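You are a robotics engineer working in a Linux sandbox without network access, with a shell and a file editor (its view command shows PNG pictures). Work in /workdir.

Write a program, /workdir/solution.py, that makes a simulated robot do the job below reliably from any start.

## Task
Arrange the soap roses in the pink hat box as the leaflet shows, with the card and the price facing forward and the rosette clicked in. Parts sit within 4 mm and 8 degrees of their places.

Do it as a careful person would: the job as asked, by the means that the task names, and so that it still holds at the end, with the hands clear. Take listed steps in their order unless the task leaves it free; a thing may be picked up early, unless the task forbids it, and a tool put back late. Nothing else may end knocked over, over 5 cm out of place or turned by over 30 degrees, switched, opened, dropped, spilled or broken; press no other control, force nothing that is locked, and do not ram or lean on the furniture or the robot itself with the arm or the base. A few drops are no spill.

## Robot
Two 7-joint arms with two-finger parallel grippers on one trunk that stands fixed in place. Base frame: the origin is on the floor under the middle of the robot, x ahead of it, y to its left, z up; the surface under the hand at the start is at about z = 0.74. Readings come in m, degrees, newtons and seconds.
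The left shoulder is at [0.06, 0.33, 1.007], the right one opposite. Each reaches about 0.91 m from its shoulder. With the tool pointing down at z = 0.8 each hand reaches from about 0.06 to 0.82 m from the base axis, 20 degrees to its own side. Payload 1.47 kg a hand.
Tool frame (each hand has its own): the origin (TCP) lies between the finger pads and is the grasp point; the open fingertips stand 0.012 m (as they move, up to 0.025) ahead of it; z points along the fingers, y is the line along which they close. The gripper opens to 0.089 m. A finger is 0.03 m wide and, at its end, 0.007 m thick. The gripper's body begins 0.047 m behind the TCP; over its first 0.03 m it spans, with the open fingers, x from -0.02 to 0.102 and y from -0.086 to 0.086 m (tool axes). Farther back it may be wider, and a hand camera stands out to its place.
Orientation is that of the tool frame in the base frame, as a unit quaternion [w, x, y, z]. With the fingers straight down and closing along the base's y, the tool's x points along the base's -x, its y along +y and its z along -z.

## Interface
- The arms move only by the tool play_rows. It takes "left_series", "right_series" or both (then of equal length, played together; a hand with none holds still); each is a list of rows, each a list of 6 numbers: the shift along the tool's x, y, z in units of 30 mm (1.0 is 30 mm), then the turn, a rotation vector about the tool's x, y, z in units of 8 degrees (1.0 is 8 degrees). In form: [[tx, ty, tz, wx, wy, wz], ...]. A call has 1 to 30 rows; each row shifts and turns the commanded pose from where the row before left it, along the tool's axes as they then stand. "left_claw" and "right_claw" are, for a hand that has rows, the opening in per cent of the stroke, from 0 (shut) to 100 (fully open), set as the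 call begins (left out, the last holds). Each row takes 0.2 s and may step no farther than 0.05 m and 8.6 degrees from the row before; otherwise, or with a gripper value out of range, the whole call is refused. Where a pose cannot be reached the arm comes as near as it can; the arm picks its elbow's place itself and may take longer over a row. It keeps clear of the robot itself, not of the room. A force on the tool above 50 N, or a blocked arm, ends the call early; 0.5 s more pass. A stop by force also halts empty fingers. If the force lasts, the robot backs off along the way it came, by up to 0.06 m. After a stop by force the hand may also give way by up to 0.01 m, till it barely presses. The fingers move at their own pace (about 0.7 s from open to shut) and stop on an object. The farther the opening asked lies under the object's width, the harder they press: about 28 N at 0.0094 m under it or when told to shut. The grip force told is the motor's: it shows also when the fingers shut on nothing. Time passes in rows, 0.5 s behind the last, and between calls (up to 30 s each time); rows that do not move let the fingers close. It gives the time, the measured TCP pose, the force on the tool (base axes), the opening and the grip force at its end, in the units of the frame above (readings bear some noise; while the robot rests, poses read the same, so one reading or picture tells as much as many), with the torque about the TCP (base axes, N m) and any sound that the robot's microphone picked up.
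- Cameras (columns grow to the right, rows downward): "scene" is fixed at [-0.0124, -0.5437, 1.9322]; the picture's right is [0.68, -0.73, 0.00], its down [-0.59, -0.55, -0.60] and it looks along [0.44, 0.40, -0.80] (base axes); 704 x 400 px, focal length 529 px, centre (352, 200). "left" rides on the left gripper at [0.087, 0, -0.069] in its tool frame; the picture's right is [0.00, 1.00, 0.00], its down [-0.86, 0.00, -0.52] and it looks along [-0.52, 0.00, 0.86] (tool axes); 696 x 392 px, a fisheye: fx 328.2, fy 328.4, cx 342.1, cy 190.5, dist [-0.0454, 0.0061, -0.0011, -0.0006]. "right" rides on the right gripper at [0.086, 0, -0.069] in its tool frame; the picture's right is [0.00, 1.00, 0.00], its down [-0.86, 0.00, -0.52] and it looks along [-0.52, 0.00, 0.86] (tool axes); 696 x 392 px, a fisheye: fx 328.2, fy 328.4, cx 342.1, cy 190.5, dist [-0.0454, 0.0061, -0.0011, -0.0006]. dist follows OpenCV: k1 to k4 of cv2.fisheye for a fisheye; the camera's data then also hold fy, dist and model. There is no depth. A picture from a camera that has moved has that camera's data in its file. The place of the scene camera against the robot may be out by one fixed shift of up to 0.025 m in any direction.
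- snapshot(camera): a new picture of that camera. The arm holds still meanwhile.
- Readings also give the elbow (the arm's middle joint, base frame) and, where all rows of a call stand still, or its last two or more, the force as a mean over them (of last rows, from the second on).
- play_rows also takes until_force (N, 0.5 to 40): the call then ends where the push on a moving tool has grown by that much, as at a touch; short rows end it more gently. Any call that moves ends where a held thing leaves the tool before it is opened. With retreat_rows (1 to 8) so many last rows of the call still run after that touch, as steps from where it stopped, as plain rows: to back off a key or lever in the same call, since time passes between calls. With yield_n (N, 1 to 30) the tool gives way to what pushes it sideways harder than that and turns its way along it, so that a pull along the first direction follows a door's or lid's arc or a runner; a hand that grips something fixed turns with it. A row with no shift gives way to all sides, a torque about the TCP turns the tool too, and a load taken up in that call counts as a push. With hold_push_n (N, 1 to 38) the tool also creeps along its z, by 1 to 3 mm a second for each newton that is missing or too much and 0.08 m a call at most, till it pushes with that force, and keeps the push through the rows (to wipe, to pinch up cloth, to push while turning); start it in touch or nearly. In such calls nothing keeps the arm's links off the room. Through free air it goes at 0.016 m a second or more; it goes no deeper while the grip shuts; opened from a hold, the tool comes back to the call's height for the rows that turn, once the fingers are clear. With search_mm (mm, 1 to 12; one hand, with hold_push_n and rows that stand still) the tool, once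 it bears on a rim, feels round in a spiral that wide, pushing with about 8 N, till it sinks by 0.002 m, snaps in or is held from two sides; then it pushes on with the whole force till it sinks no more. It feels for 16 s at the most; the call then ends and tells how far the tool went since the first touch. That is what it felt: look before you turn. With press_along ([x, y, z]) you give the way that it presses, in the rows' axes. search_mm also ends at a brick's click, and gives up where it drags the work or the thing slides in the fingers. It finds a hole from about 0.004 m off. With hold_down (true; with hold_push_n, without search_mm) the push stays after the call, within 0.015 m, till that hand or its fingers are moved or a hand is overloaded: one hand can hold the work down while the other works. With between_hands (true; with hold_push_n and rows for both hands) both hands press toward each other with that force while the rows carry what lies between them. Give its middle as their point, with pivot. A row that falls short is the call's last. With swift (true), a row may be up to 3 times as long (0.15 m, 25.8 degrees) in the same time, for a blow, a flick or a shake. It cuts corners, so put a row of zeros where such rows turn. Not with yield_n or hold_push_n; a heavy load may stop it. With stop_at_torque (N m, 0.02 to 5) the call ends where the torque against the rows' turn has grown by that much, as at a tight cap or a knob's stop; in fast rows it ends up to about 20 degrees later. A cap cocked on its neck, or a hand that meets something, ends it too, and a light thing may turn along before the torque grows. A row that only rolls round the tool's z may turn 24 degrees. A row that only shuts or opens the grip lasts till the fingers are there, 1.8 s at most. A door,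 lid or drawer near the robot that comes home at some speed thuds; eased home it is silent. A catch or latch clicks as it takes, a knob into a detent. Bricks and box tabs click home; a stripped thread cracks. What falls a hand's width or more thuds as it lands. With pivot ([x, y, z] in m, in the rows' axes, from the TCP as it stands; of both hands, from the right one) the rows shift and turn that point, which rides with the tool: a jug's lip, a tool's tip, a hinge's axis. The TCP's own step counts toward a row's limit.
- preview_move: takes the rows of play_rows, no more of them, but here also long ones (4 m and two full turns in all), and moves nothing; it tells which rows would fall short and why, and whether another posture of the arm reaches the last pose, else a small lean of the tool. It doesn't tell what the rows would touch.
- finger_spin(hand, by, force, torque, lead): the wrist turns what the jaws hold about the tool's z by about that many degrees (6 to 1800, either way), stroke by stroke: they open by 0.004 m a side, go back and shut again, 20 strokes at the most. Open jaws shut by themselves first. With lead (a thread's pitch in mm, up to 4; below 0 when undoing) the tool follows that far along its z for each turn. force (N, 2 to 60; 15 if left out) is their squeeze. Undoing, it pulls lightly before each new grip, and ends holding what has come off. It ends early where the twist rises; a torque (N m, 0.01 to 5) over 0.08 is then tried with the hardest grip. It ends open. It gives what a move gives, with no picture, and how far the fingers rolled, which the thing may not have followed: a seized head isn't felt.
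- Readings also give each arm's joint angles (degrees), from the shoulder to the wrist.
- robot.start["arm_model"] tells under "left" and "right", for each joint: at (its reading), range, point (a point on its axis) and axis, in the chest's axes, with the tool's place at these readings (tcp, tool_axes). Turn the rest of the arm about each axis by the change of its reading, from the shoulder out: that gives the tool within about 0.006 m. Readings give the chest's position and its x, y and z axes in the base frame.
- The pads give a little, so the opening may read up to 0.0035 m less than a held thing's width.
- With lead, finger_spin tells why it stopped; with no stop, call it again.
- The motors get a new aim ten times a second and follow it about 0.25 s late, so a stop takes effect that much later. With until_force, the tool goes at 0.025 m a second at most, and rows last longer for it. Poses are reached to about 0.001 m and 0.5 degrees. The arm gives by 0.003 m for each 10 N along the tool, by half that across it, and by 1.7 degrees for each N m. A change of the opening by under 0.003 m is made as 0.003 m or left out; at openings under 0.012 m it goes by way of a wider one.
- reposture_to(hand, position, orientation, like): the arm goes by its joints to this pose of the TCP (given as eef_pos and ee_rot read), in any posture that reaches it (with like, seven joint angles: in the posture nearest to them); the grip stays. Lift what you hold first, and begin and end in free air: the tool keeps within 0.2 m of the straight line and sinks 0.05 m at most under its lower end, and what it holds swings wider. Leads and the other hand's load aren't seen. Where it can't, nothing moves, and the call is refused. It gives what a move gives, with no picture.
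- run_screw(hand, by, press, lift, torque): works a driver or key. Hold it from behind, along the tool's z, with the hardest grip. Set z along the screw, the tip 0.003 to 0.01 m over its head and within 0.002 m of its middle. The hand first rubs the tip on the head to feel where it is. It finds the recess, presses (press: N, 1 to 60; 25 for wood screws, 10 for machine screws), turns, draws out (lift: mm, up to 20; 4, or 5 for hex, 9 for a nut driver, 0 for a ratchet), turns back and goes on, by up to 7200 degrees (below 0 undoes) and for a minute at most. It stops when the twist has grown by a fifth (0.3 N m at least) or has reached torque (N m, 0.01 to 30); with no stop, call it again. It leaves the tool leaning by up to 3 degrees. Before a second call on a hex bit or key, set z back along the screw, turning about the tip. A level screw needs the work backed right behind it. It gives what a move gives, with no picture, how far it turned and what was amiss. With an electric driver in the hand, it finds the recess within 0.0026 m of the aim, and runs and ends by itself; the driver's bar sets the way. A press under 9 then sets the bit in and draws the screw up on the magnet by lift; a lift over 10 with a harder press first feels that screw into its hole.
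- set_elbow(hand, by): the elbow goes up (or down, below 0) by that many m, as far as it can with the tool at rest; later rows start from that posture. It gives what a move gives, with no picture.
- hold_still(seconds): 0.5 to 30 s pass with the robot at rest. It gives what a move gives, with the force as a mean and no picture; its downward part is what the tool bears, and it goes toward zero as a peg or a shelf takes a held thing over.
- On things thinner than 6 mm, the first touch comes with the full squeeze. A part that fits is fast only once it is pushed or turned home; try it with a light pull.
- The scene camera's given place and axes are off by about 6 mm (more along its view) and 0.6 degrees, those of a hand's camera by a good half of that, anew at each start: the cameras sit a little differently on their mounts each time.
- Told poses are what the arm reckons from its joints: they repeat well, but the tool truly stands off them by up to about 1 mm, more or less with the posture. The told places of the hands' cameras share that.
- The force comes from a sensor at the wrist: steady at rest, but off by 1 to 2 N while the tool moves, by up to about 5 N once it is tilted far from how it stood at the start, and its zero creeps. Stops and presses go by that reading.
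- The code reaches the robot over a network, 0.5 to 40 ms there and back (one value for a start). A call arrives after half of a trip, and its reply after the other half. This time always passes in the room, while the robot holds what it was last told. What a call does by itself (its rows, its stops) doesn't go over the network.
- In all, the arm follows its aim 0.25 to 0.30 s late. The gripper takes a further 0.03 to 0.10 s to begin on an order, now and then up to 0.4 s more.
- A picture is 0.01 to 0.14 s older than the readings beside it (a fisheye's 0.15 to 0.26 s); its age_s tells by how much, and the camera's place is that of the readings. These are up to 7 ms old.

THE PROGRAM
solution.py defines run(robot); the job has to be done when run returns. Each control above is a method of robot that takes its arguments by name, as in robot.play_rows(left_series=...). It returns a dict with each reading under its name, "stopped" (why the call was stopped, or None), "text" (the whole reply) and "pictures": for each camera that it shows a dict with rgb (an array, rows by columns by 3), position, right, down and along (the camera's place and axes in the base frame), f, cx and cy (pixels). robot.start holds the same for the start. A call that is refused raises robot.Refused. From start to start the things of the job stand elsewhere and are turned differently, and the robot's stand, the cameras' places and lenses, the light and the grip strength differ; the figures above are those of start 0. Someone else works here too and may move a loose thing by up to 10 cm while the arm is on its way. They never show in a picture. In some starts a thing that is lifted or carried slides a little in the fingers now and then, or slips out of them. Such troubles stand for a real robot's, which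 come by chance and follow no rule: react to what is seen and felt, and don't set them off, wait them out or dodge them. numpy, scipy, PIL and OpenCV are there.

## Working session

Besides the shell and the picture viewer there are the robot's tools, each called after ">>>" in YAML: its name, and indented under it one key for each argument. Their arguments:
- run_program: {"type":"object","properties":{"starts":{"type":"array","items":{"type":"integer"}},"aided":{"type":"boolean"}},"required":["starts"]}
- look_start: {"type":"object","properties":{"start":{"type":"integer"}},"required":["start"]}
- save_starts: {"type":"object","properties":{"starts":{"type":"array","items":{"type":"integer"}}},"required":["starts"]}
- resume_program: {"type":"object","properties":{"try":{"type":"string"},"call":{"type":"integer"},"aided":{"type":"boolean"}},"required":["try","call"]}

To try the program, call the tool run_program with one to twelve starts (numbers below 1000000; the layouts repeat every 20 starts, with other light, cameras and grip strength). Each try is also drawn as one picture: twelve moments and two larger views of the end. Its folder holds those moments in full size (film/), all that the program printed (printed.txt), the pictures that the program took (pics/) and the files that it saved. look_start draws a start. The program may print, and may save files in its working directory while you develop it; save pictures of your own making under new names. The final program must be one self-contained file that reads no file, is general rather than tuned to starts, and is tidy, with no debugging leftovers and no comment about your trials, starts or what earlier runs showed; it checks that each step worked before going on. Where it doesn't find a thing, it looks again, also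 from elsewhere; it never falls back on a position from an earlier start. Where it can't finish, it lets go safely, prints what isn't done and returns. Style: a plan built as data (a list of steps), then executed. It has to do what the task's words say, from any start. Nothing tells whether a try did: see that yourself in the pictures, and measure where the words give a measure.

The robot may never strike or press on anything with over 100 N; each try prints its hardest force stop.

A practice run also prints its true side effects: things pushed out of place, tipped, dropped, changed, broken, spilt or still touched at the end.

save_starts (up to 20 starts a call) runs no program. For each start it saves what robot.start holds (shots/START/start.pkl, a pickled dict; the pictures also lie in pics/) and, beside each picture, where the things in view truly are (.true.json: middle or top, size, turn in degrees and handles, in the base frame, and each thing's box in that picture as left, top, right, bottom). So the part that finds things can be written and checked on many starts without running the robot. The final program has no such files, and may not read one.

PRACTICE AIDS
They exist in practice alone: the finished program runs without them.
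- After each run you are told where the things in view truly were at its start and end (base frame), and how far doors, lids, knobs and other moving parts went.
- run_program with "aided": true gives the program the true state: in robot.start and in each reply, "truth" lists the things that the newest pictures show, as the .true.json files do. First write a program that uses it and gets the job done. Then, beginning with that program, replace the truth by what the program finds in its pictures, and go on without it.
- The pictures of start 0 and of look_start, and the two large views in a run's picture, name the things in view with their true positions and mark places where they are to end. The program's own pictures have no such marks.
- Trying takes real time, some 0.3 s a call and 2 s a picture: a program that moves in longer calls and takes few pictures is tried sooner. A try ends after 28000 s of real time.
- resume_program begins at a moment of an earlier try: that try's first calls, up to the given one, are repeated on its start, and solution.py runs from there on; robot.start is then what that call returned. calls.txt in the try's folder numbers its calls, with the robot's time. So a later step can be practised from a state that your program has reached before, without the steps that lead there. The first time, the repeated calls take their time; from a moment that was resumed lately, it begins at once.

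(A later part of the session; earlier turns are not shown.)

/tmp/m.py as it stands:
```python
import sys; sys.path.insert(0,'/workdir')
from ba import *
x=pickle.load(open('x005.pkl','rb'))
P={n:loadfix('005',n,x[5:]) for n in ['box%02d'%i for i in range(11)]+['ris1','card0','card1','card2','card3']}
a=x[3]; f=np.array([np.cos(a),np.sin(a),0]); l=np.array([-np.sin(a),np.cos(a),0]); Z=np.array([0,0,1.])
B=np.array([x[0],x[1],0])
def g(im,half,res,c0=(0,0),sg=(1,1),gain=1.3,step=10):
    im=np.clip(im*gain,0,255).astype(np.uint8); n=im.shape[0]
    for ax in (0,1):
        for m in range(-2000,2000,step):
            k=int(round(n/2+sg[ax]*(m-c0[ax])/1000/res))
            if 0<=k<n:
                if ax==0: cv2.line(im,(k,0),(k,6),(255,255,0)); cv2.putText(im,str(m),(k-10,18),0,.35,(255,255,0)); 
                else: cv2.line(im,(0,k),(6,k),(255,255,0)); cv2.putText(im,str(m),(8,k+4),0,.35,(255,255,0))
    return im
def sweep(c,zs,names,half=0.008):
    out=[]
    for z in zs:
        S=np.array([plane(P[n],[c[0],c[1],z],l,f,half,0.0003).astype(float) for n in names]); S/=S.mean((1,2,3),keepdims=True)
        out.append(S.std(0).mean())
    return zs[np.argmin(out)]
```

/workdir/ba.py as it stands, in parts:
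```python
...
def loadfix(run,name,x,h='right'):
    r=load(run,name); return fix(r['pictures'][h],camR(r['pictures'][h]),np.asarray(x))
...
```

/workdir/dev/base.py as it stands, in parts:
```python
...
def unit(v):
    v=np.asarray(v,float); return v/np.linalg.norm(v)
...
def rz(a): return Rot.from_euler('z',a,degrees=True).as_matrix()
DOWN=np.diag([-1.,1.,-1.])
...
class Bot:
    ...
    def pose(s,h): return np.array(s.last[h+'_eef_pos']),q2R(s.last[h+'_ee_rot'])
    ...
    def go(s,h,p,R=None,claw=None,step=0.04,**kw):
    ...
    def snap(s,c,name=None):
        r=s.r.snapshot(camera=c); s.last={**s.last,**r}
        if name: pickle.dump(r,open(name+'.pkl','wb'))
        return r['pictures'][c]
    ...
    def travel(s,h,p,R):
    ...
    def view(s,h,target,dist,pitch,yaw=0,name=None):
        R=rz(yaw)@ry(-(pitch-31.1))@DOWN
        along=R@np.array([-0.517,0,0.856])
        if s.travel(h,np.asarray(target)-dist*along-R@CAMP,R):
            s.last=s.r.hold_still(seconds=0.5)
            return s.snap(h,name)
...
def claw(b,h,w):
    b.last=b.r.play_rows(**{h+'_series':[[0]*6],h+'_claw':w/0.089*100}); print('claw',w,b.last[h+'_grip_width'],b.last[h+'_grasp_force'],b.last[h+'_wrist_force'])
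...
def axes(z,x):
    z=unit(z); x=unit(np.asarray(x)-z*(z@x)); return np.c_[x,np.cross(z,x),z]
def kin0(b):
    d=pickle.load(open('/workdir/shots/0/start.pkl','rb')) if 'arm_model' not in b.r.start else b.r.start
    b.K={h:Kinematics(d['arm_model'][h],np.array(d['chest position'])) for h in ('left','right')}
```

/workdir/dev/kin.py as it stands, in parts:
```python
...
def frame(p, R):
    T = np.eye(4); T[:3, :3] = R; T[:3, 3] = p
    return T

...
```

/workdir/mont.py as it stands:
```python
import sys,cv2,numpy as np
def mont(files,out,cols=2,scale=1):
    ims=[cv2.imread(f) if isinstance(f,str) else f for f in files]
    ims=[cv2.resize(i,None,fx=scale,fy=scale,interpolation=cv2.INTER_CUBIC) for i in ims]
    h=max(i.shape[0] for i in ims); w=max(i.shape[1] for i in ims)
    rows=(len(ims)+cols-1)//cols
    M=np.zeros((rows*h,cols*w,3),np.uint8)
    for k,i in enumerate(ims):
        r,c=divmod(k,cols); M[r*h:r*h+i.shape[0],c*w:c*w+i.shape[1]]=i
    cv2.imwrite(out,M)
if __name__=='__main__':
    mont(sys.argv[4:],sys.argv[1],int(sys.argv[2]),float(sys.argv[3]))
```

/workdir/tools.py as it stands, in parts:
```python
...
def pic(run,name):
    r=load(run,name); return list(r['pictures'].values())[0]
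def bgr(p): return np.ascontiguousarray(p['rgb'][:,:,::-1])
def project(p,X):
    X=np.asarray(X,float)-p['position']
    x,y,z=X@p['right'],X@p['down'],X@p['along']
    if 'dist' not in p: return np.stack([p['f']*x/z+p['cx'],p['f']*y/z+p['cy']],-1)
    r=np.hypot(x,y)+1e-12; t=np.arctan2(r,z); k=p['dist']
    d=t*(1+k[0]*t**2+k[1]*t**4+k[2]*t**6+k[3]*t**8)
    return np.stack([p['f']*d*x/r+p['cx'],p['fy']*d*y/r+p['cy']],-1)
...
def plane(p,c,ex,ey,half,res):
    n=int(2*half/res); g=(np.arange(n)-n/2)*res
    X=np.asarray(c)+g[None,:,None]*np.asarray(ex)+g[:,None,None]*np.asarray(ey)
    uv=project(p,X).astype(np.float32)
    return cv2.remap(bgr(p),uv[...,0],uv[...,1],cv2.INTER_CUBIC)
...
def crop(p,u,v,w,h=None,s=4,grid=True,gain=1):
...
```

View /workdir/v/a.png

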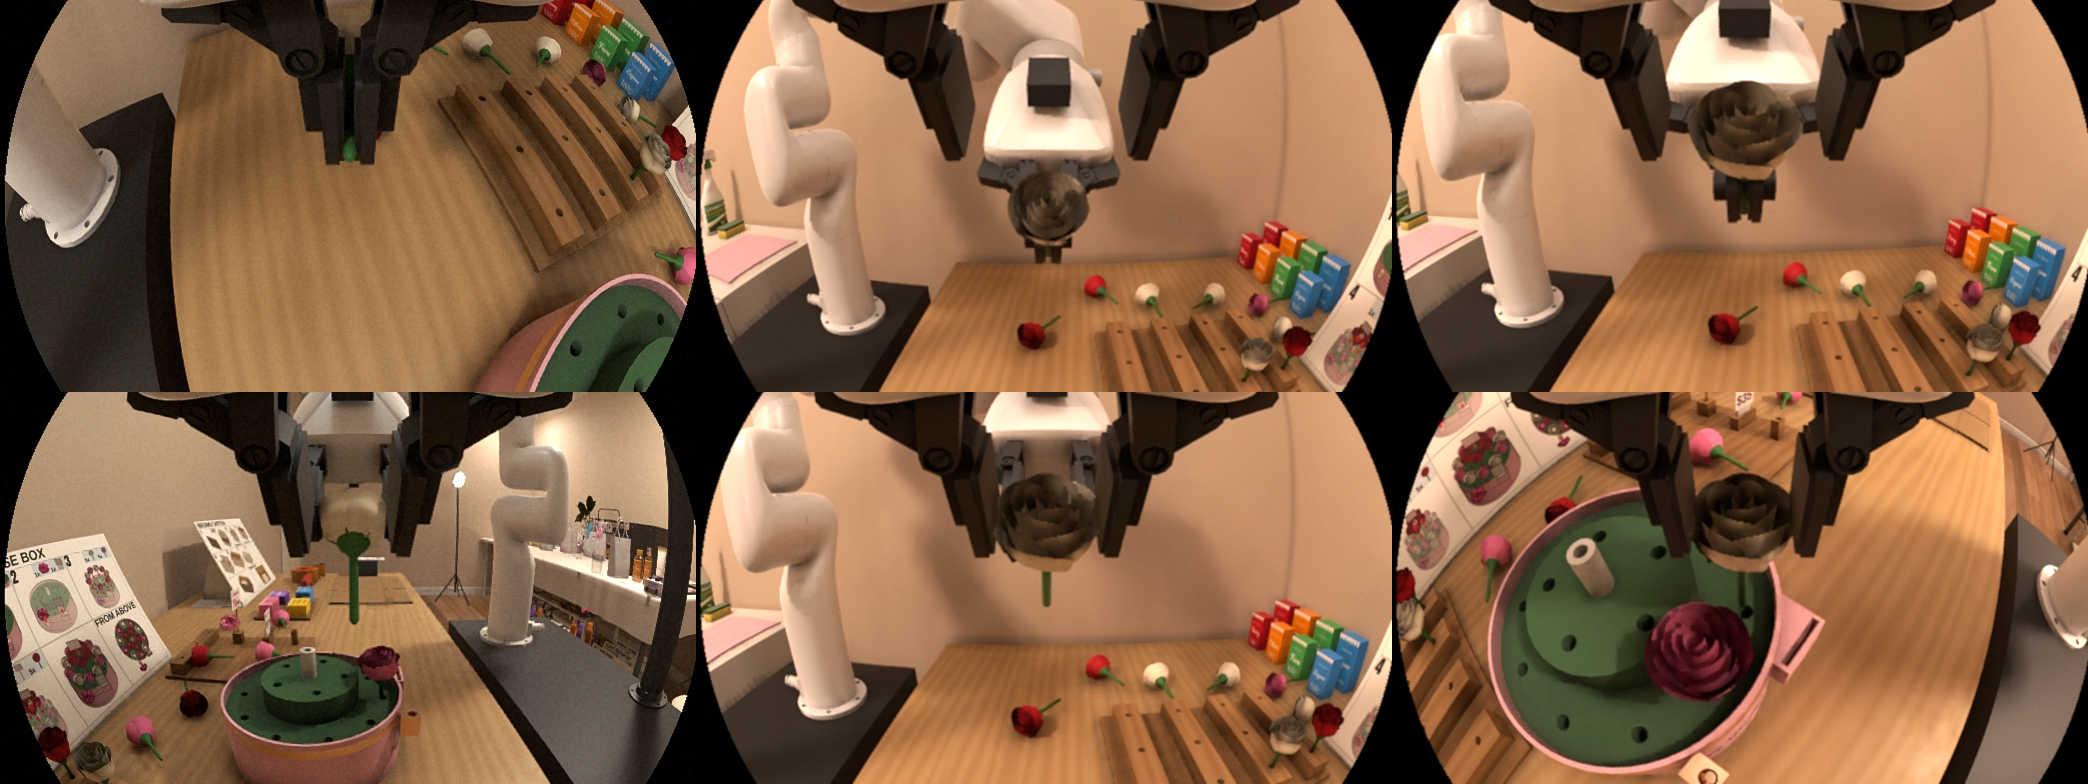

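```bash
cd /workdir; cat > dev/e7.py <<'E'
def odd(b):
    for t in b.last['truth']:
        if 'soap rose' not in t['name'] and 'box' not in t['name'] and 'riser' not in t['name']: print('  truth',t)
def run(robot):
    b=Bot(robot); kin0(b)
    print(b.pose('right')[0]); claw(b,'right',0.048); print(b.pose('right')[0],b.last['text'].split('chest axes')[1][50:])
    b.last=robot.hold_still(seconds=1); print(b.pose('right')[0])
    b.last=robot.play_rows(right_series=[[0]*6]); print(b.pose('right')[0])
    b.go('right',b.pose('right')[0]+[0,0,0.12])
    c=np.array([0.448,-0.007,0.]); f=np.array([-1.,0,0]); l=np.array([0,-1.,0]); Z=np.array([0,0,1.])
    p=np.array([0.5756,-0.313,0.8295]); R=rz(-90+3)@DOWN
    b.travel('right',p+0.12*Z,R); claw(b,'right',0.016)
    b.go('right',p+0.04*Z,R); b.snap('right','p0'); odd(b)
    b.go('right',p,R,until_force=3); claw(b,'right',0)
    b.go('right',p+0.13*Z,R); b.snap('right','p1'); odd(b)
    q=c+0.1*f+0.0467*l; R=rz(-90)@DOWN
    b.travel('right',q+0.97*Z,R); b.go('right',q+0.905*Z,R); b.snap('right','p2'); odd(b)
    b.go('right',q+0.87*Z,R,until_force=2); claw(b,'right',0.012)
    b.go('right',q+0.96*Z,R); b.snap('right','p3'); odd(b)
    p=np.array([0.641,-0.3144,0.872]); R=rz(-90+2)@DOWN
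    b.travel('right',p+0.12*Z,R); claw(b,'right',0.016)
    b.go('right',p+0.04*Z,R); b.go('right',p,R,until_force=3); claw(b,'right',0)
    b.go('right',p+0.16*Z,R); b.snap('right','c1'); odd(b)
    R=rz(-90)@DOWN; q=c+[-0.002,-0.005,0]
    b.travel('right',q+1.05*Z,R); b.go('right',q+1.0*Z,R); b.snap('right','c2'); odd(b)
    b.go('right',q+0.95*Z,R,until_force=2); claw(b,'right',0.012)
    b.go('right',q+1.05*Z,R); b.snap('right','c3'); odd(b)
    claw(b,'right',0.089)
    for i,(pitch,yaw) in enumerate([(31,-20),(45,-90),(45,-300),(60,-45)]):
        b.view('right',[0.705,-0.405,0.765],0.16,pitch,yaw,name='ros%d'%i); odd(b)
E
cat dev/base.py dev/kin.py dev/e7.py > solution.py
```

```text
(no output)
```

>>> resume_program:
  try: "008_start6"
  call: 97
  aided: true

```text
start 6: the program ran to its end; ended at 188 s after 46 calls; force stops 0; side effects: none; picture: runs/009_start6/film.png
truly, at the start (base frame, m): pink hat box middle [0.406, -0.007, 0.781], turned 78.0 degrees; green foam riser middle [0.399, -0.374, 0.769], turned -166.0 degrees; pink soap rose middle [0.534, -0.212, 0.767], turned 82.0 degrees; cream soap rose middle [0.339, 0.21, 0.759], turned 163.0 degrees; pink soap rose middle [0.699, 0.224, 0.789], turned -90.0 degrees; cream soap rose middle [0.788, 0.237, 0.759], turned -125.0 degrees; pink soap rose middle [0.648, 0.052, 0.759], turned 55.0 degrees; cream soap rose middle [0.572, 0.379, 0.759], turned -176.0 degrees; pink soap rose middle [0.792, 0.335, 0.759], turned -84.0 degrees; cream soap rose middle [0.632, 0.157, 0.789], turned -90.0 degrees; pink soap rose middle [0.568, -0.41, 0.759], turned 21.0 degrees; cream soap rose middle [0.673, 0.372, 0.759], turned 122.0 degrees; red soap rose middle [0.391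, 0.321, 0.759], turned -39.0 degrees; red soap rose middle [0.494, 0.422, 0.759], turned -153.0 degrees; red soap rose middle [0.643, -0.07, 0.759], turned -143.0 degrees; red soap rose middle [0.701, 0.158, 0.789], turned -90.0 degrees
truly, at the end (base frame, m): pink hat box middle [0.442, -0.007, 0.781], turned -90.0 degrees; green foam riser middle [0.448, -0.007, 0.839], turned -162.0 degrees; pink soap rose middle [0.525, -0.211, 0.761], turned 82.0 degrees; cream soap rose middle [0.387, -0.055, 0.827], turned -147.0 degrees; pink soap rose middle [0.373, -0.007, 0.827], turned 0.0 degrees; cream soap rose middle [0.788, 0.237, 0.759], turned -125.0 degrees; pink soap rose middle [0.648, 0.052, 0.759], turned 55.0 degrees; cream soap rose middle [0.572, 0.379, 0.759], turned -176.0 degrees; pink soap rose middle [0.792, 0.335, 0.759], turned -84.0 degrees; cream soap rose middle [0.632, 0.157, 0.789], turned -90.0 degrees; pink soap rose middle [0.568, -0.41, 0.759], turned 21.0 degrees; cream soap rose middle [0.673, 0.372, 0.759], turned 122.0 degrees; red soap rose middle [0.391, 0.321, 0.759], turned -39.0 degrees; red soap rose middle [0.494, 0.422, 0.759], turned -153.0 degrees; red soap rose middle [0.643, -0.07, 0.759], turned -143.0 degrees; red soap rose middle [0.701, 0.158, 0.789], turned -90.0 degrees
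0161
right err [ 0.1  0.2 -0.5] [0.3197 0.1704 0.0788] [1.8, 19.2, 0.0, 116.4, 0.4, 44.6, -91.5] [0.5, 0.0, 0.2] 0.0161
claw 0 0.0016 24.1 [1.2, 0.3, 0.5]
right err [-0.6  0.2 -0.4] [-0.0042  0.1621 -0.0001] [1.5, 9.1, 0.5, 107.1, -0.1, 63.8, -91.0] [0.6, -0.1, -0.3] 0.0016
right t 143.7 err [ 0.3 -0.5  0.1] [ 0.  -0.2  0.2] [-1. -0.  1.  0.  0. -0. -0.] None
right err [-0.4 -0.1  0.2] [-0.081  -0.081  -0.3242] [42.4, -8.9, 1.5, 137.4, 0.1, 51.4, -46.0] [0.1, -0.1, -0.1] 0.0016
STOP stopped in row 1 (right hand): the force on the tool changed by as much as was asked; the commanded pose now lies on the row's line, as far along as the tool got
right err [1.8 1.  5.8] [0.081  0.4052 0.1621] [42.2, -5.3, 1.4, 139.0, 0.7, 46.5, -47.2] [0.0, 0.4, 0.6] 0.0016
claw 0.012 0.012 0.1 [0.3, 0.4, 0.1]
right err [-0.9 -0.9  0.2] [-0.1621 -0.      0.1621] [41.8, -13.1, 1.9, 131.9, 0.4, 61.2, -46.7] [0.5, 0.1, -0.2] 0.012
right t 152.6 err [-0.3  1.1  0.8] [ 0.2  0.1 -0.2] [ 0.  0. -0. -0.  0.  0.  0.] None
claw 0.016 0.0161 0.0 [0.2, 0.6, 0.1]
right err [-0.4  0.1 -0.5] [-0.3269  0.1564  0.2688] [1.5, 24.1, 0.2, 94.3, -0.4, 61.9, -90.5] [-0.2, -0.2, -0.4] 0.0161
right err [0.5 0.4 0.4] [ 0.2445 -0.0768 -0.2172] [1.2, 26.5, 0.4, 97.4, 0.0, 56.0, -90.3] [0.3, 0.2, 0.3] 0.0161
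claw 0 0.0021 24.1 [-0.6, 0.5, 0.7]
right err [-0.6  0.2 -0.6] [-0.324  -0.0057  0.2688] [0.8, 20.9, 1.1, 79.2, -0.7, 79.9, -90.4] [0.4, 0.2, -0.6] 0.0021
right t 162.2 err [ 0.6 -0.9  0. ] [ 0.1  0.2 -0. ] [-4.  0.  4. -0. -0.  0.  0.] None
right err [-0.7  0.5 -0.3] [-0.081  -0.4052 -0.    ] [35.6, 4.5, 4.2, 106.2, -0.7, 69.0, -49.9] [0.4, 0.1, -0.2] 0.0021
STOP stopped in row 1 (right hand): the force on the tool changed by as much as was asked; the commanded pose now lies on the row's line, as far along as the tool got
right err [ 0.   0.9 38.2] [-0.081  -0.4052 -0.    ] [35.5, 5.0, 4.4, 107.6, -0.7, 67.2, -49.8] [1.1, 0.4, 0.2] 0.0021
claw 0.012 0.012 0.1 [0.4, 0.2, 0.1]
right err [-0.5 -0.4 -0.4] [ 0.1621  0.     -0.    ] [35.0, 3.8, 4.6, 98.9, -0.2, 77.1, -50.4] [0.3, 0.1, -0.4] 0.012
claw 0.089 0.0889 0.1 [0.1, 0.4, -0.2]
right t 172.0 err [-0.2635  0.1334  0.5467] [-0.  0. -0.] [-2. -0.  2. -0. -2.  0.  1.] None
right t 175.5 err [ 0.1     0.6434 -0.278 ] [0.  0.3 0.1] [ 0.  0. -0. -0.  0.  0. -0.] None
right t 181.0 err [ 0.3283 -0.1391 -0.178 ] [ 0.1  0.  -0. ] [ 2.  0. -2. -0.  2.  0. -1.] None
right t 186.6 err [-0.1159 -0.3841 -0.0234] [-0.  -0.   0.2] [-2.  0.  2. -0. -2.  0.  1.] None
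```

```bash
cd /workdir; head -5 runs/009_start6/printed.txt | cut -c1-400; grep truth runs/009_start6/printed.txt | cut -c1-200; python3 - <<'E'
from tools import *
N='p0 p1 p2 p3 c1 c2 c3 ros0 ros1'.split()
mont([np.clip(bgr(pic('009',n))[::-1,::-1]*1.3,0,255).astype(np.uint8) for n in N],'v/a.png',3,1)
E
```

```text
[ 0.386  -0.0521  0.8876]
claw 0.048 0.0481 0.0 [0.0, 0.2, -0.2]
[ 0.3865 -0.0517  0.8896] 0]]
[ 0.3865 -0.0517  0.8896]
[ 0.3865 -0.0517  0.8896]
```

View /workdir/v/a.png

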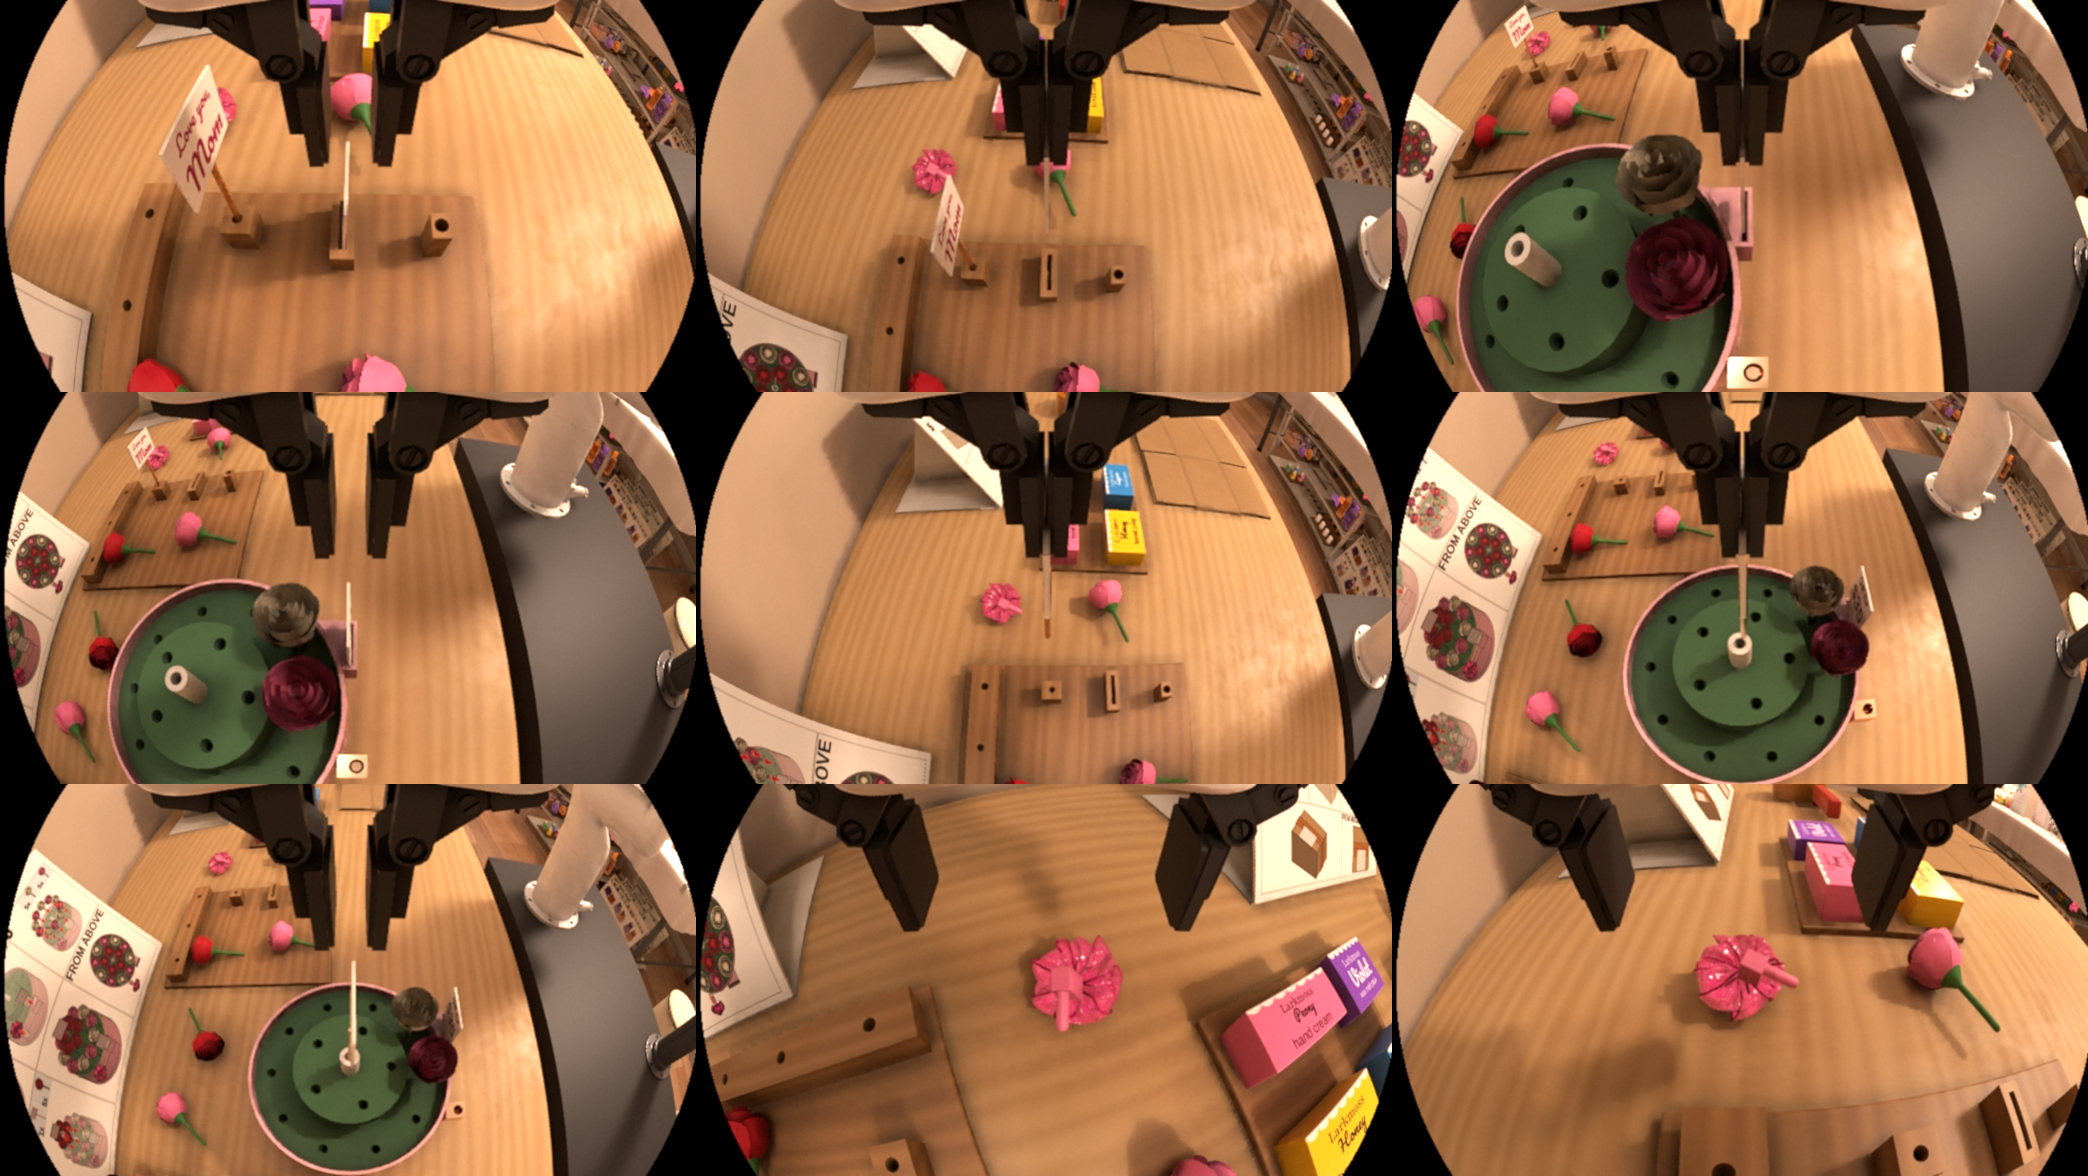

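```bash
cd /workdir
cat > /tmp/m6.py <<'E'
exec(open('/tmp/m.py').read())
Q=[loadfix('009','ros%d'%i,x[5:]) for i in range(4)]
ims=[]
for p in Q:
    u,v=project(p,[0.70,-0.409,0.765]).round(); print(u,v)
    ims.append(crop(p,u,v,130,130,s=4,gain=1.2))
mont(ims,'v/a.png',4,1)
E
python3 /tmp/m6.py
```

```text
335.0 186.0
337.0 195.0
348.0 181.0
334.0 188.0
```

View /workdir/v/a.png

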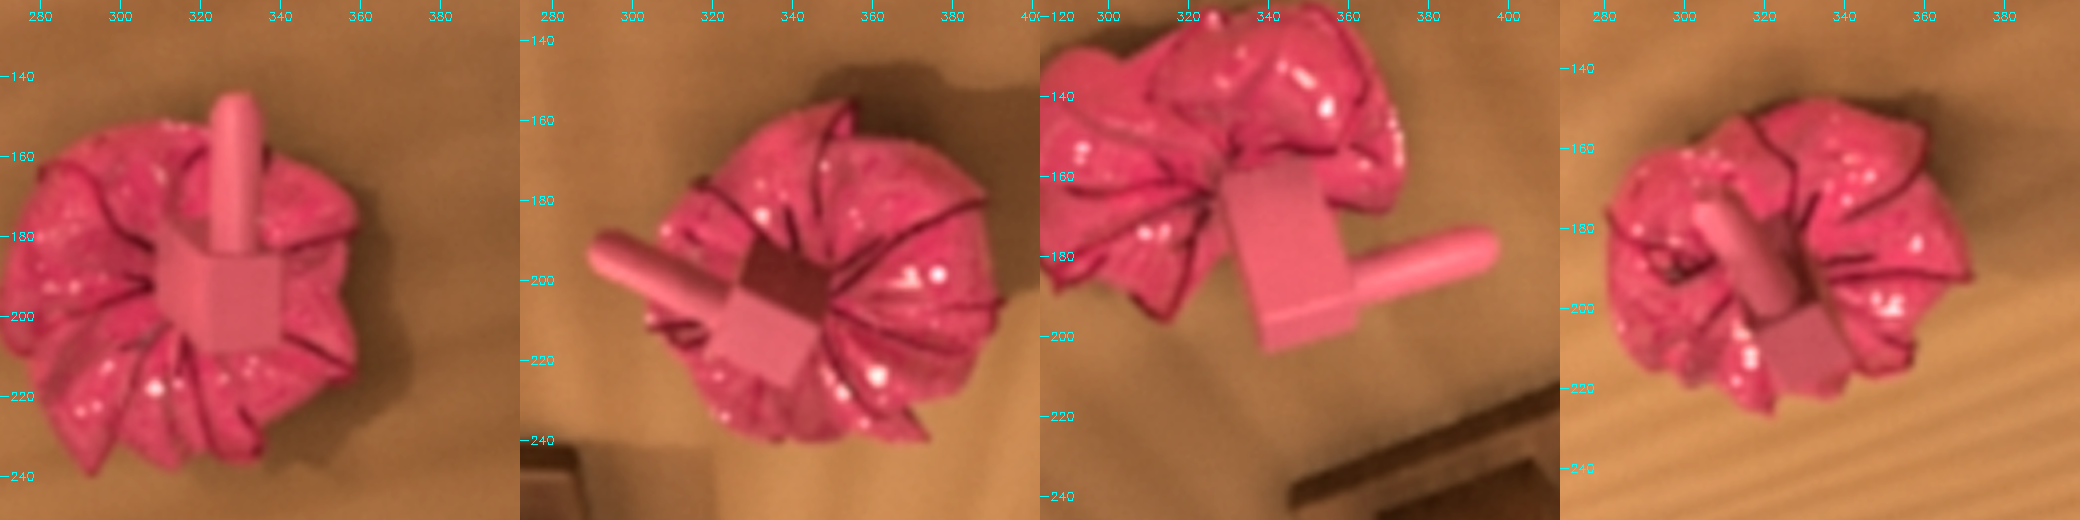

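```bash
cd /workdir; cat > /tmp/m7.py <<'E'
exec(open('/tmp/m.py').read())
Q=[loadfix('009','ros%d'%i,x[5:]) for i in range(4)]
C=[(335,186),(337,195),(348,181),(334,188)]
def c(i,X,Y): return Q[i],np.array([C[i][0]-65+(X-520*i)/4,C[i][1]-65+Y/4])
T={'a':[c(0,206,256),c(2,1356,289),c(1,704,349),c(3,1756,320)],
'b':[c(0,279,256),c(2,1358,325),c(1,733,286),c(3,1822,303)],
'c':[c(0,281,347),c(2,1267,351),c(1,823,326),c(3,1854,371)],
'd':[c(0,203,354),c(2,1261,318),c(1,792,389),c(3,1783,397)],
'a0':[c(0,158,207),c(2,1317,158)],'d0':[c(0,156,303),c(2,1221,176)],'b0':[c(1,752,238),c(3,1790,207)],
'tip':[c(0,236,116),c(1,609,253),c(2,1478,248),c(3,1718,214)],'root':[c(0,233,250),c(2,1354,284),c(1,725,310),c(3,1775,295)]}
X={k:tri(v) for k,v in T.items()}
for k,v in X.items(): print(k,*v)
X={k:v[0] for k,v in X.items()}
un=lambda v:v/np.linalg.norm(v)
d=un(X['a']+X['b']-X['c']-X['d']); w=un(X['b']+X['c']-X['a']-X['d']); n=un(np.cross(d,w)); n*=-np.sign(n[2])
print('d',d,'w',w,'n',n,un(X['tip']-X['root']),un(X['a0']+X['d0']-X['a']-X['d']))
O=(X['a']+X['b']+X['c']+X['d'])/4; print(O)
for k in X: print(k,np.array([d,w,n])@(X[k]-O)*1000)
ims=[g(plane(Q[2],O+0.015*n,n,d,0.04,0.00016),0.04,0.00016,(15,0),gain=1.1),g(plane(Q[1],O+0.022*n,w,d,0.04,0.00016),0.04,0.00016,gain=1.1),g(plane(Q[0],O+0.022*n,w,d,0.04,0.00016),0.04,0.00016,gain=1.1)]
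mont(ims,'v/a.png',4,1)
E
python3 /tmp/m7.py
```

```text
a [ 0.6914 -0.4116  0.7767] [0.4, 0.2, 1.9, 2.3]
b [ 0.6951 -0.4041  0.7746] [0.7, 0.7, 1.0, 1.5]
c [ 0.7053 -0.408   0.7777] [0.6, 1.4, 1.2, 2.2]
d [ 0.7014 -0.4161  0.7806] [0.5, 0.8, 1.0, 1.1]
a0 [ 0.6915 -0.4191  0.7607] [1.2, 1.3]
d0 [ 0.7023 -0.4239  0.7634] [0.2, 0.2]
b0 [ 0.6963 -0.411   0.7585] [0.8, 0.9]
tip [ 0.6792 -0.4039  0.7695] [0.2, 0.4, 0.8, 1.1]
root [ 0.6932 -0.4094  0.773 ] [0.6, 0.9, 0.8, 0.7]
d [-0.8801  0.3661 -0.3024] w [ 0.4201  0.8657 -0.2723] n [ 0.1622 -0.3668 -0.916 ] [-0.9069  0.355  -0.227 ] [ 0.0275 -0.42   -0.9071]
[ 0.6983 -0.41    0.7774]
a [ 5.704  -4.1652  0.1297]
b [ 5.8254  4.5058 -0.1297]
c [-5.558   4.5439  0.1297]
d [-5.9714 -4.8845 -0.1297]
a0 [ 7.6516 -6.2685 17.5182]
d0 [-4.4033 -6.6167 18.5852]
b0 [ 7.0565  3.3839 17.4064]
tip [21.4422 -0.6309  1.8846]
root [ 6.0198 -0.4468  2.9577]
```

View /workdir/v/a.png

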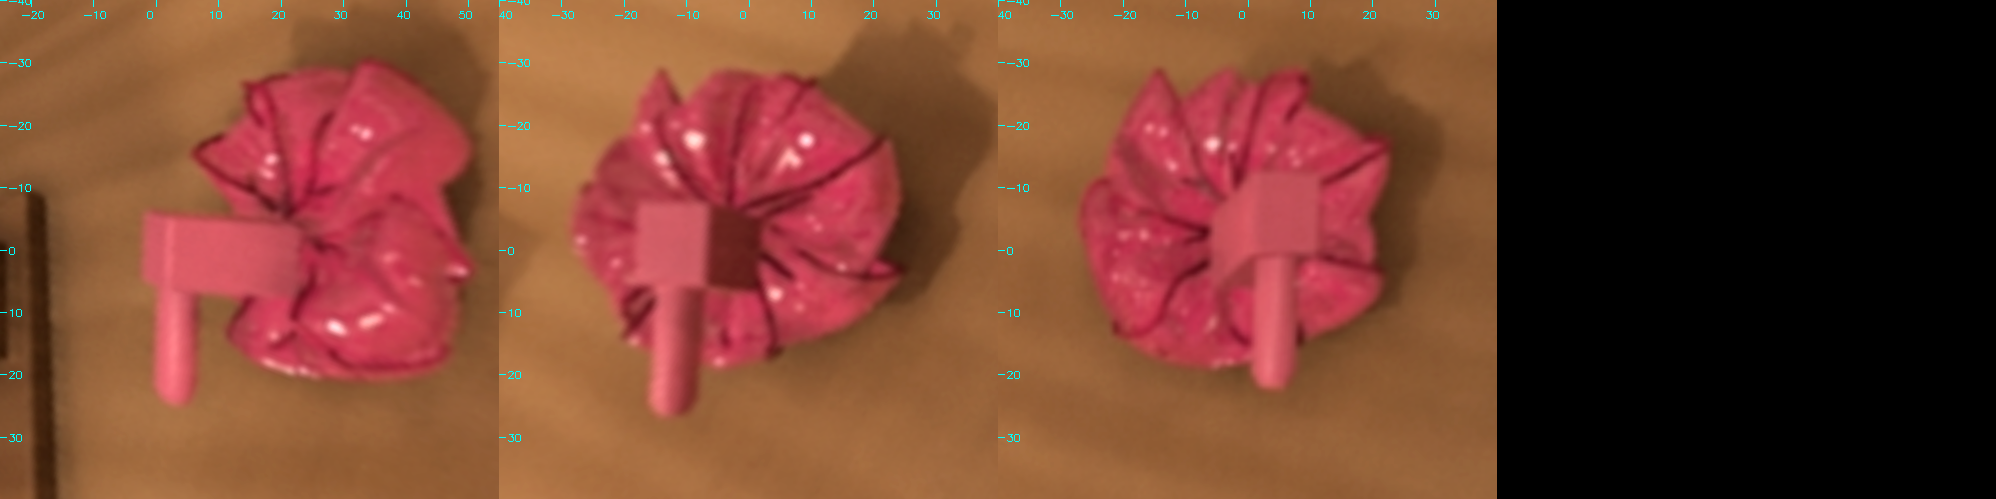

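```bash
cd /workdir
cat > dev/e8.py <<'E'
def run(robot):
    b=Bot(robot); kin0(b); Z=np.array([0,0,1.]); h='right'
    O=np.array([0.6983,-0.41,0.7774]); d=unit([-0.893,0.36,-0.265]); n=np.array([0.095,-0.393,-0.912]); n=unit(n-d*(n@d))
    def grasp(O,d,n,beta,flip=1):
        c,s=np.cos(np.radians(beta)),np.sin(np.radians(beta))
        return axes(n*c+d*s,flip*(d*c-n*s))
    R=grasp(O,d,n,15); p=O+0.009*n-0.025*R[:,2]
    b.travel(h,p+0.15*Z,R); claw(b,h,0.025)
    b.go(h,p-0.04*R[:,2],R); b.go(h,p,R,until_force=3); b.snap(h,'a0'); claw(b,h,0); b.snap(h,'a1')
    b.go(h,p+0.2*Z,R)
    Q=rz(70-np.degrees(np.arctan2(d[1],d[0]))); O2=np.array([0.36,-0.25,O[2]]); d=Q@d; n=Q@n; R=Q@R; p=O2+Q@(p-O)
    b.travel(h,p+0.15*Z,R); b.go(h,p+0.02*Z,R); b.go(h,p,R,until_force=2); claw(b,h,0.025); b.snap(h,'a2')
    b.go(h,p+0.12*Z,R)
    R=grasp(O2,d,n,80); p=O2+0.001*n+0.003*d-0.025*R[:,2]
    b.travel(h,p+0.12*Z-0.03*R[:,2],R)
    b.go(h,p-0.04*R[:,2],R); b.go(h,p,R,until_force=3); b.snap(h,'a3'); claw(b,h,0); b.snap(h,'a4')
    b.go(h,p+0.2*Z,R)
    G=np.linalg.inv(frame(O2,np.c_[n,np.cross(d,n),d]))@frame(p,R)
    c=np.array([0.4487,-0.007,0.]); f=np.array([-1.,0,0]); l=np.array([0,-1.,0])
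    S=c+0.1048*f-0.0397*l+0.816*Z
    T=frame(S-0.003*f+0.006*Z,np.c_[f,np.cross(-Z,f),-Z])@G; p,R=T[:3,3],T[:3,:3]
    b.travel(h,p+0.14*Z,R); b.go(h,p+0.05*Z,R); b.go(h,p+0.024*Z,R,until_force=2); b.snap(h,'a5')
    b.view('left',S,0.17,70,-80,name='a6')
    b.go(h,p-0.003*Z,R,until_force=3); b.snap(h,'a7'); b.snap('left','a8')
    for F in (4,8,12):
        b.go(h,p-0.006*Z,R,until_force=F,step=0.003); print(b.last['text'].split('chest axes')[1][50:])
        b.snap('left','a9_%d'%F)
E
cat dev/base.py dev/kin.py dev/e8.py > solution.py
```

```text
(no output)
```

>>> resume_program:
  try: "006_start6"
  call: 43

```text
start 6: the program ran to its end; ended at 104 s after 37 calls; force stops 0; side effects: hat box is still touched; rose bow is still touched; picture: runs/010_start6/film.png
truly, at the start (base frame, m): pink hat box middle [0.406, -0.007, 0.781], turned 78.0 degrees; green foam riser middle [0.399, -0.374, 0.769], turned -166.0 degrees; pink soap rose middle [0.534, -0.212, 0.767], turned 82.0 degrees; cream soap rose middle [0.339, 0.21, 0.759], turned 163.0 degrees; pink soap rose middle [0.699, 0.224, 0.789], turned -90.0 degrees; cream soap rose middle [0.788, 0.237, 0.759], turned -125.0 degrees; pink soap rose middle [0.648, 0.052, 0.759], turned 55.0 degrees; cream soap rose middle [0.572, 0.379, 0.759], turned -176.0 degrees; pink soap rose middle [0.792, 0.335, 0.759], turned -84.0 degrees; cream soap rose middle [0.632, 0.157, 0.789], turned -90.0 degrees; pink soap rose middle [0.568, -0.41, 0.759], turned 21.0 degrees; cream soap rose middle [0.673, 0.372, 0.759], turned 122.0 degrees; red soap rose middle [0.391, 0.321, 0.759], turned -39.0 degrees; red soap rose middle [0.494, 0.422, 0.759], turned -153.0 degrees; red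 soap rose middle [0.643, -0.07, 0.759], turned -143.0 degrees; red soap rose middle [0.701, 0.158, 0.789], turned -90.0 degrees
truly, at the end (base frame, m): pink hat box middle [0.441, -0.007, 0.781], turned -90.0 degrees; green foam riser middle [0.447, -0.007, 0.839], turned -162.0 degrees; pink soap rose middle [0.534, -0.212, 0.767], turned 82.0 degrees; cream soap rose middle [0.339, 0.21, 0.759], turned 163.0 degrees; pink soap rose middle [0.699, 0.224, 0.789], turned -90.0 degrees; cream soap rose middle [0.788, 0.237, 0.759], turned -125.0 degrees; pink soap rose middle [0.648, 0.052, 0.759], turned 55.0 degrees; cream soap rose middle [0.572, 0.379, 0.759], turned -176.0 degrees; pink soap rose middle [0.792, 0.335, 0.759], turned -84.0 degrees; cream soap rose middle [0.632, 0.157, 0.789], turned -90.0 degrees; pink soap rose middle [0.568, -0.41, 0.759], turned 21.0 degrees; cream soap rose middle [0.673, 0.372, 0.759], turned 122.0 degrees; red soap rose middle [0.391, 0.321, 0.759], turned -39.0 degrees; red soap rose middle [0.494, 0.422, 0.759], turned -153.0 degrees; red soap rose middle [0.643, -0.07, 0.759], turned -143.0 degrees; red soap rose middle [0.701, 0.158, 0.789], turned -90.0 degrees
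ed; the commanded pose now lies on the row's line, as far along as the tool got
right err [-0.7923 -1.1217  0.2216] [-0.0326  0.3326  0.2154] [-30.1, 13.1, 1.8, 156.3, 73.1, 67.4, -147.9] [1.0, -1.1, 0.7] 0.0247
claw 0 0.0065 27.4 [4.0, -1.8, 4.4]
right err [-1.1923  0.6783 -0.6784] [-0.119   0.2896  0.1734] [-31.0, -29.8, -1.6, 158.3, 60.0, 85.9, -110.1] [1.3, -1.6, 0.1] 0.0065
right t 92.5 err [-0.5412  0.     -0.8202] [-0.1 -0.1  0. ] [-6. -0.  6.  0. -1. -0.  0.] None
right err [ 0.0588 -0.1     0.4798] [0.1242 0.0983 0.1042] [41.3, 8.7, 6.9, 118.0, 7.5, 60.3, 44.0] [-0.2, 0.3, 0.0] 0.0065
right err [ 0.4588 -0.1    -0.1202] [ 0.     -0.0158  0.    ] [46.3, 11.0, 2.0, 119.7, 8.5, 56.3, 43.1] [-0.1, 0.3, 0.4] 0.0099
left t 97.4 err [-0.0681  0.413  -0.1783] [-0.1 -0.1  0. ] [-1. -0.  1.  0.  0.  0. -0.] None
STOP stopped in row 1 (right hand): the force on the tool changed by as much as was asked; the commanded pose now lies on the row's line, as far along as the tool got
right err [-0.0412  0.1    15.7798] [-0.1042 -0.13    0.1242] [46.3, 12.0, 2.1, 120.3, 8.4, 54.7, 43.0] [0.3, 0.2, 0.0] 0.0099
STOP stopped in row 6 (right hand): the force on the tool changed by as much as was asked; the commanded pose now lies on the row's line, as far along as the tool got
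right err [ 0.8588  0.5    11.5798] [ 0.     -0.2442  0.    ] [46.2, 12.7, 2.2, 120.8, 8.4, 53.3, 42.9] [0.0, -0.2, 2.3] 0.0099
0]]
stopped in row 6 (right hand): the force on the tool changed by as much as was asked; the commanded pose now lies on the row's line, as far along as the tool got
STOP stopped in row 3 (right hand): the force on the tool changed by as much as was asked; the commanded pose now lies on the row's line, as far along as the tool got
right err [ 0.7588  0.1    11.5798] [ 0.1142 -0.13   -0.01  ] [46.0, 12.6, 2.3, 120.9, 8.7, 53.2, 42.6] [0.2, -0.9, 2.2] 0.0099
0]]
stopped in row 3 (right hand): the force on the tool changed by as much as was asked; the commanded pose now lies on the row's line, as far along as the tool got
STOP stopped in row 4 (right hand): the force on the tool changed by as much as was asked; the commanded pose now lies on the row's line, as far along as the tool got
right err [ 1.3588  0.7    11.4798] [-0.01    0.2125 -0.1142] [45.8, 13.0, 2.4, 120.3, 8.8, 53.9, 42.7] [0.3, -0.7, 3.1] 0.0099
0]]
stopped in row 4 (right hand): the force on the tool changed by as much as was asked; the commanded pose now lies on the row's line, as far along as the tool got
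```

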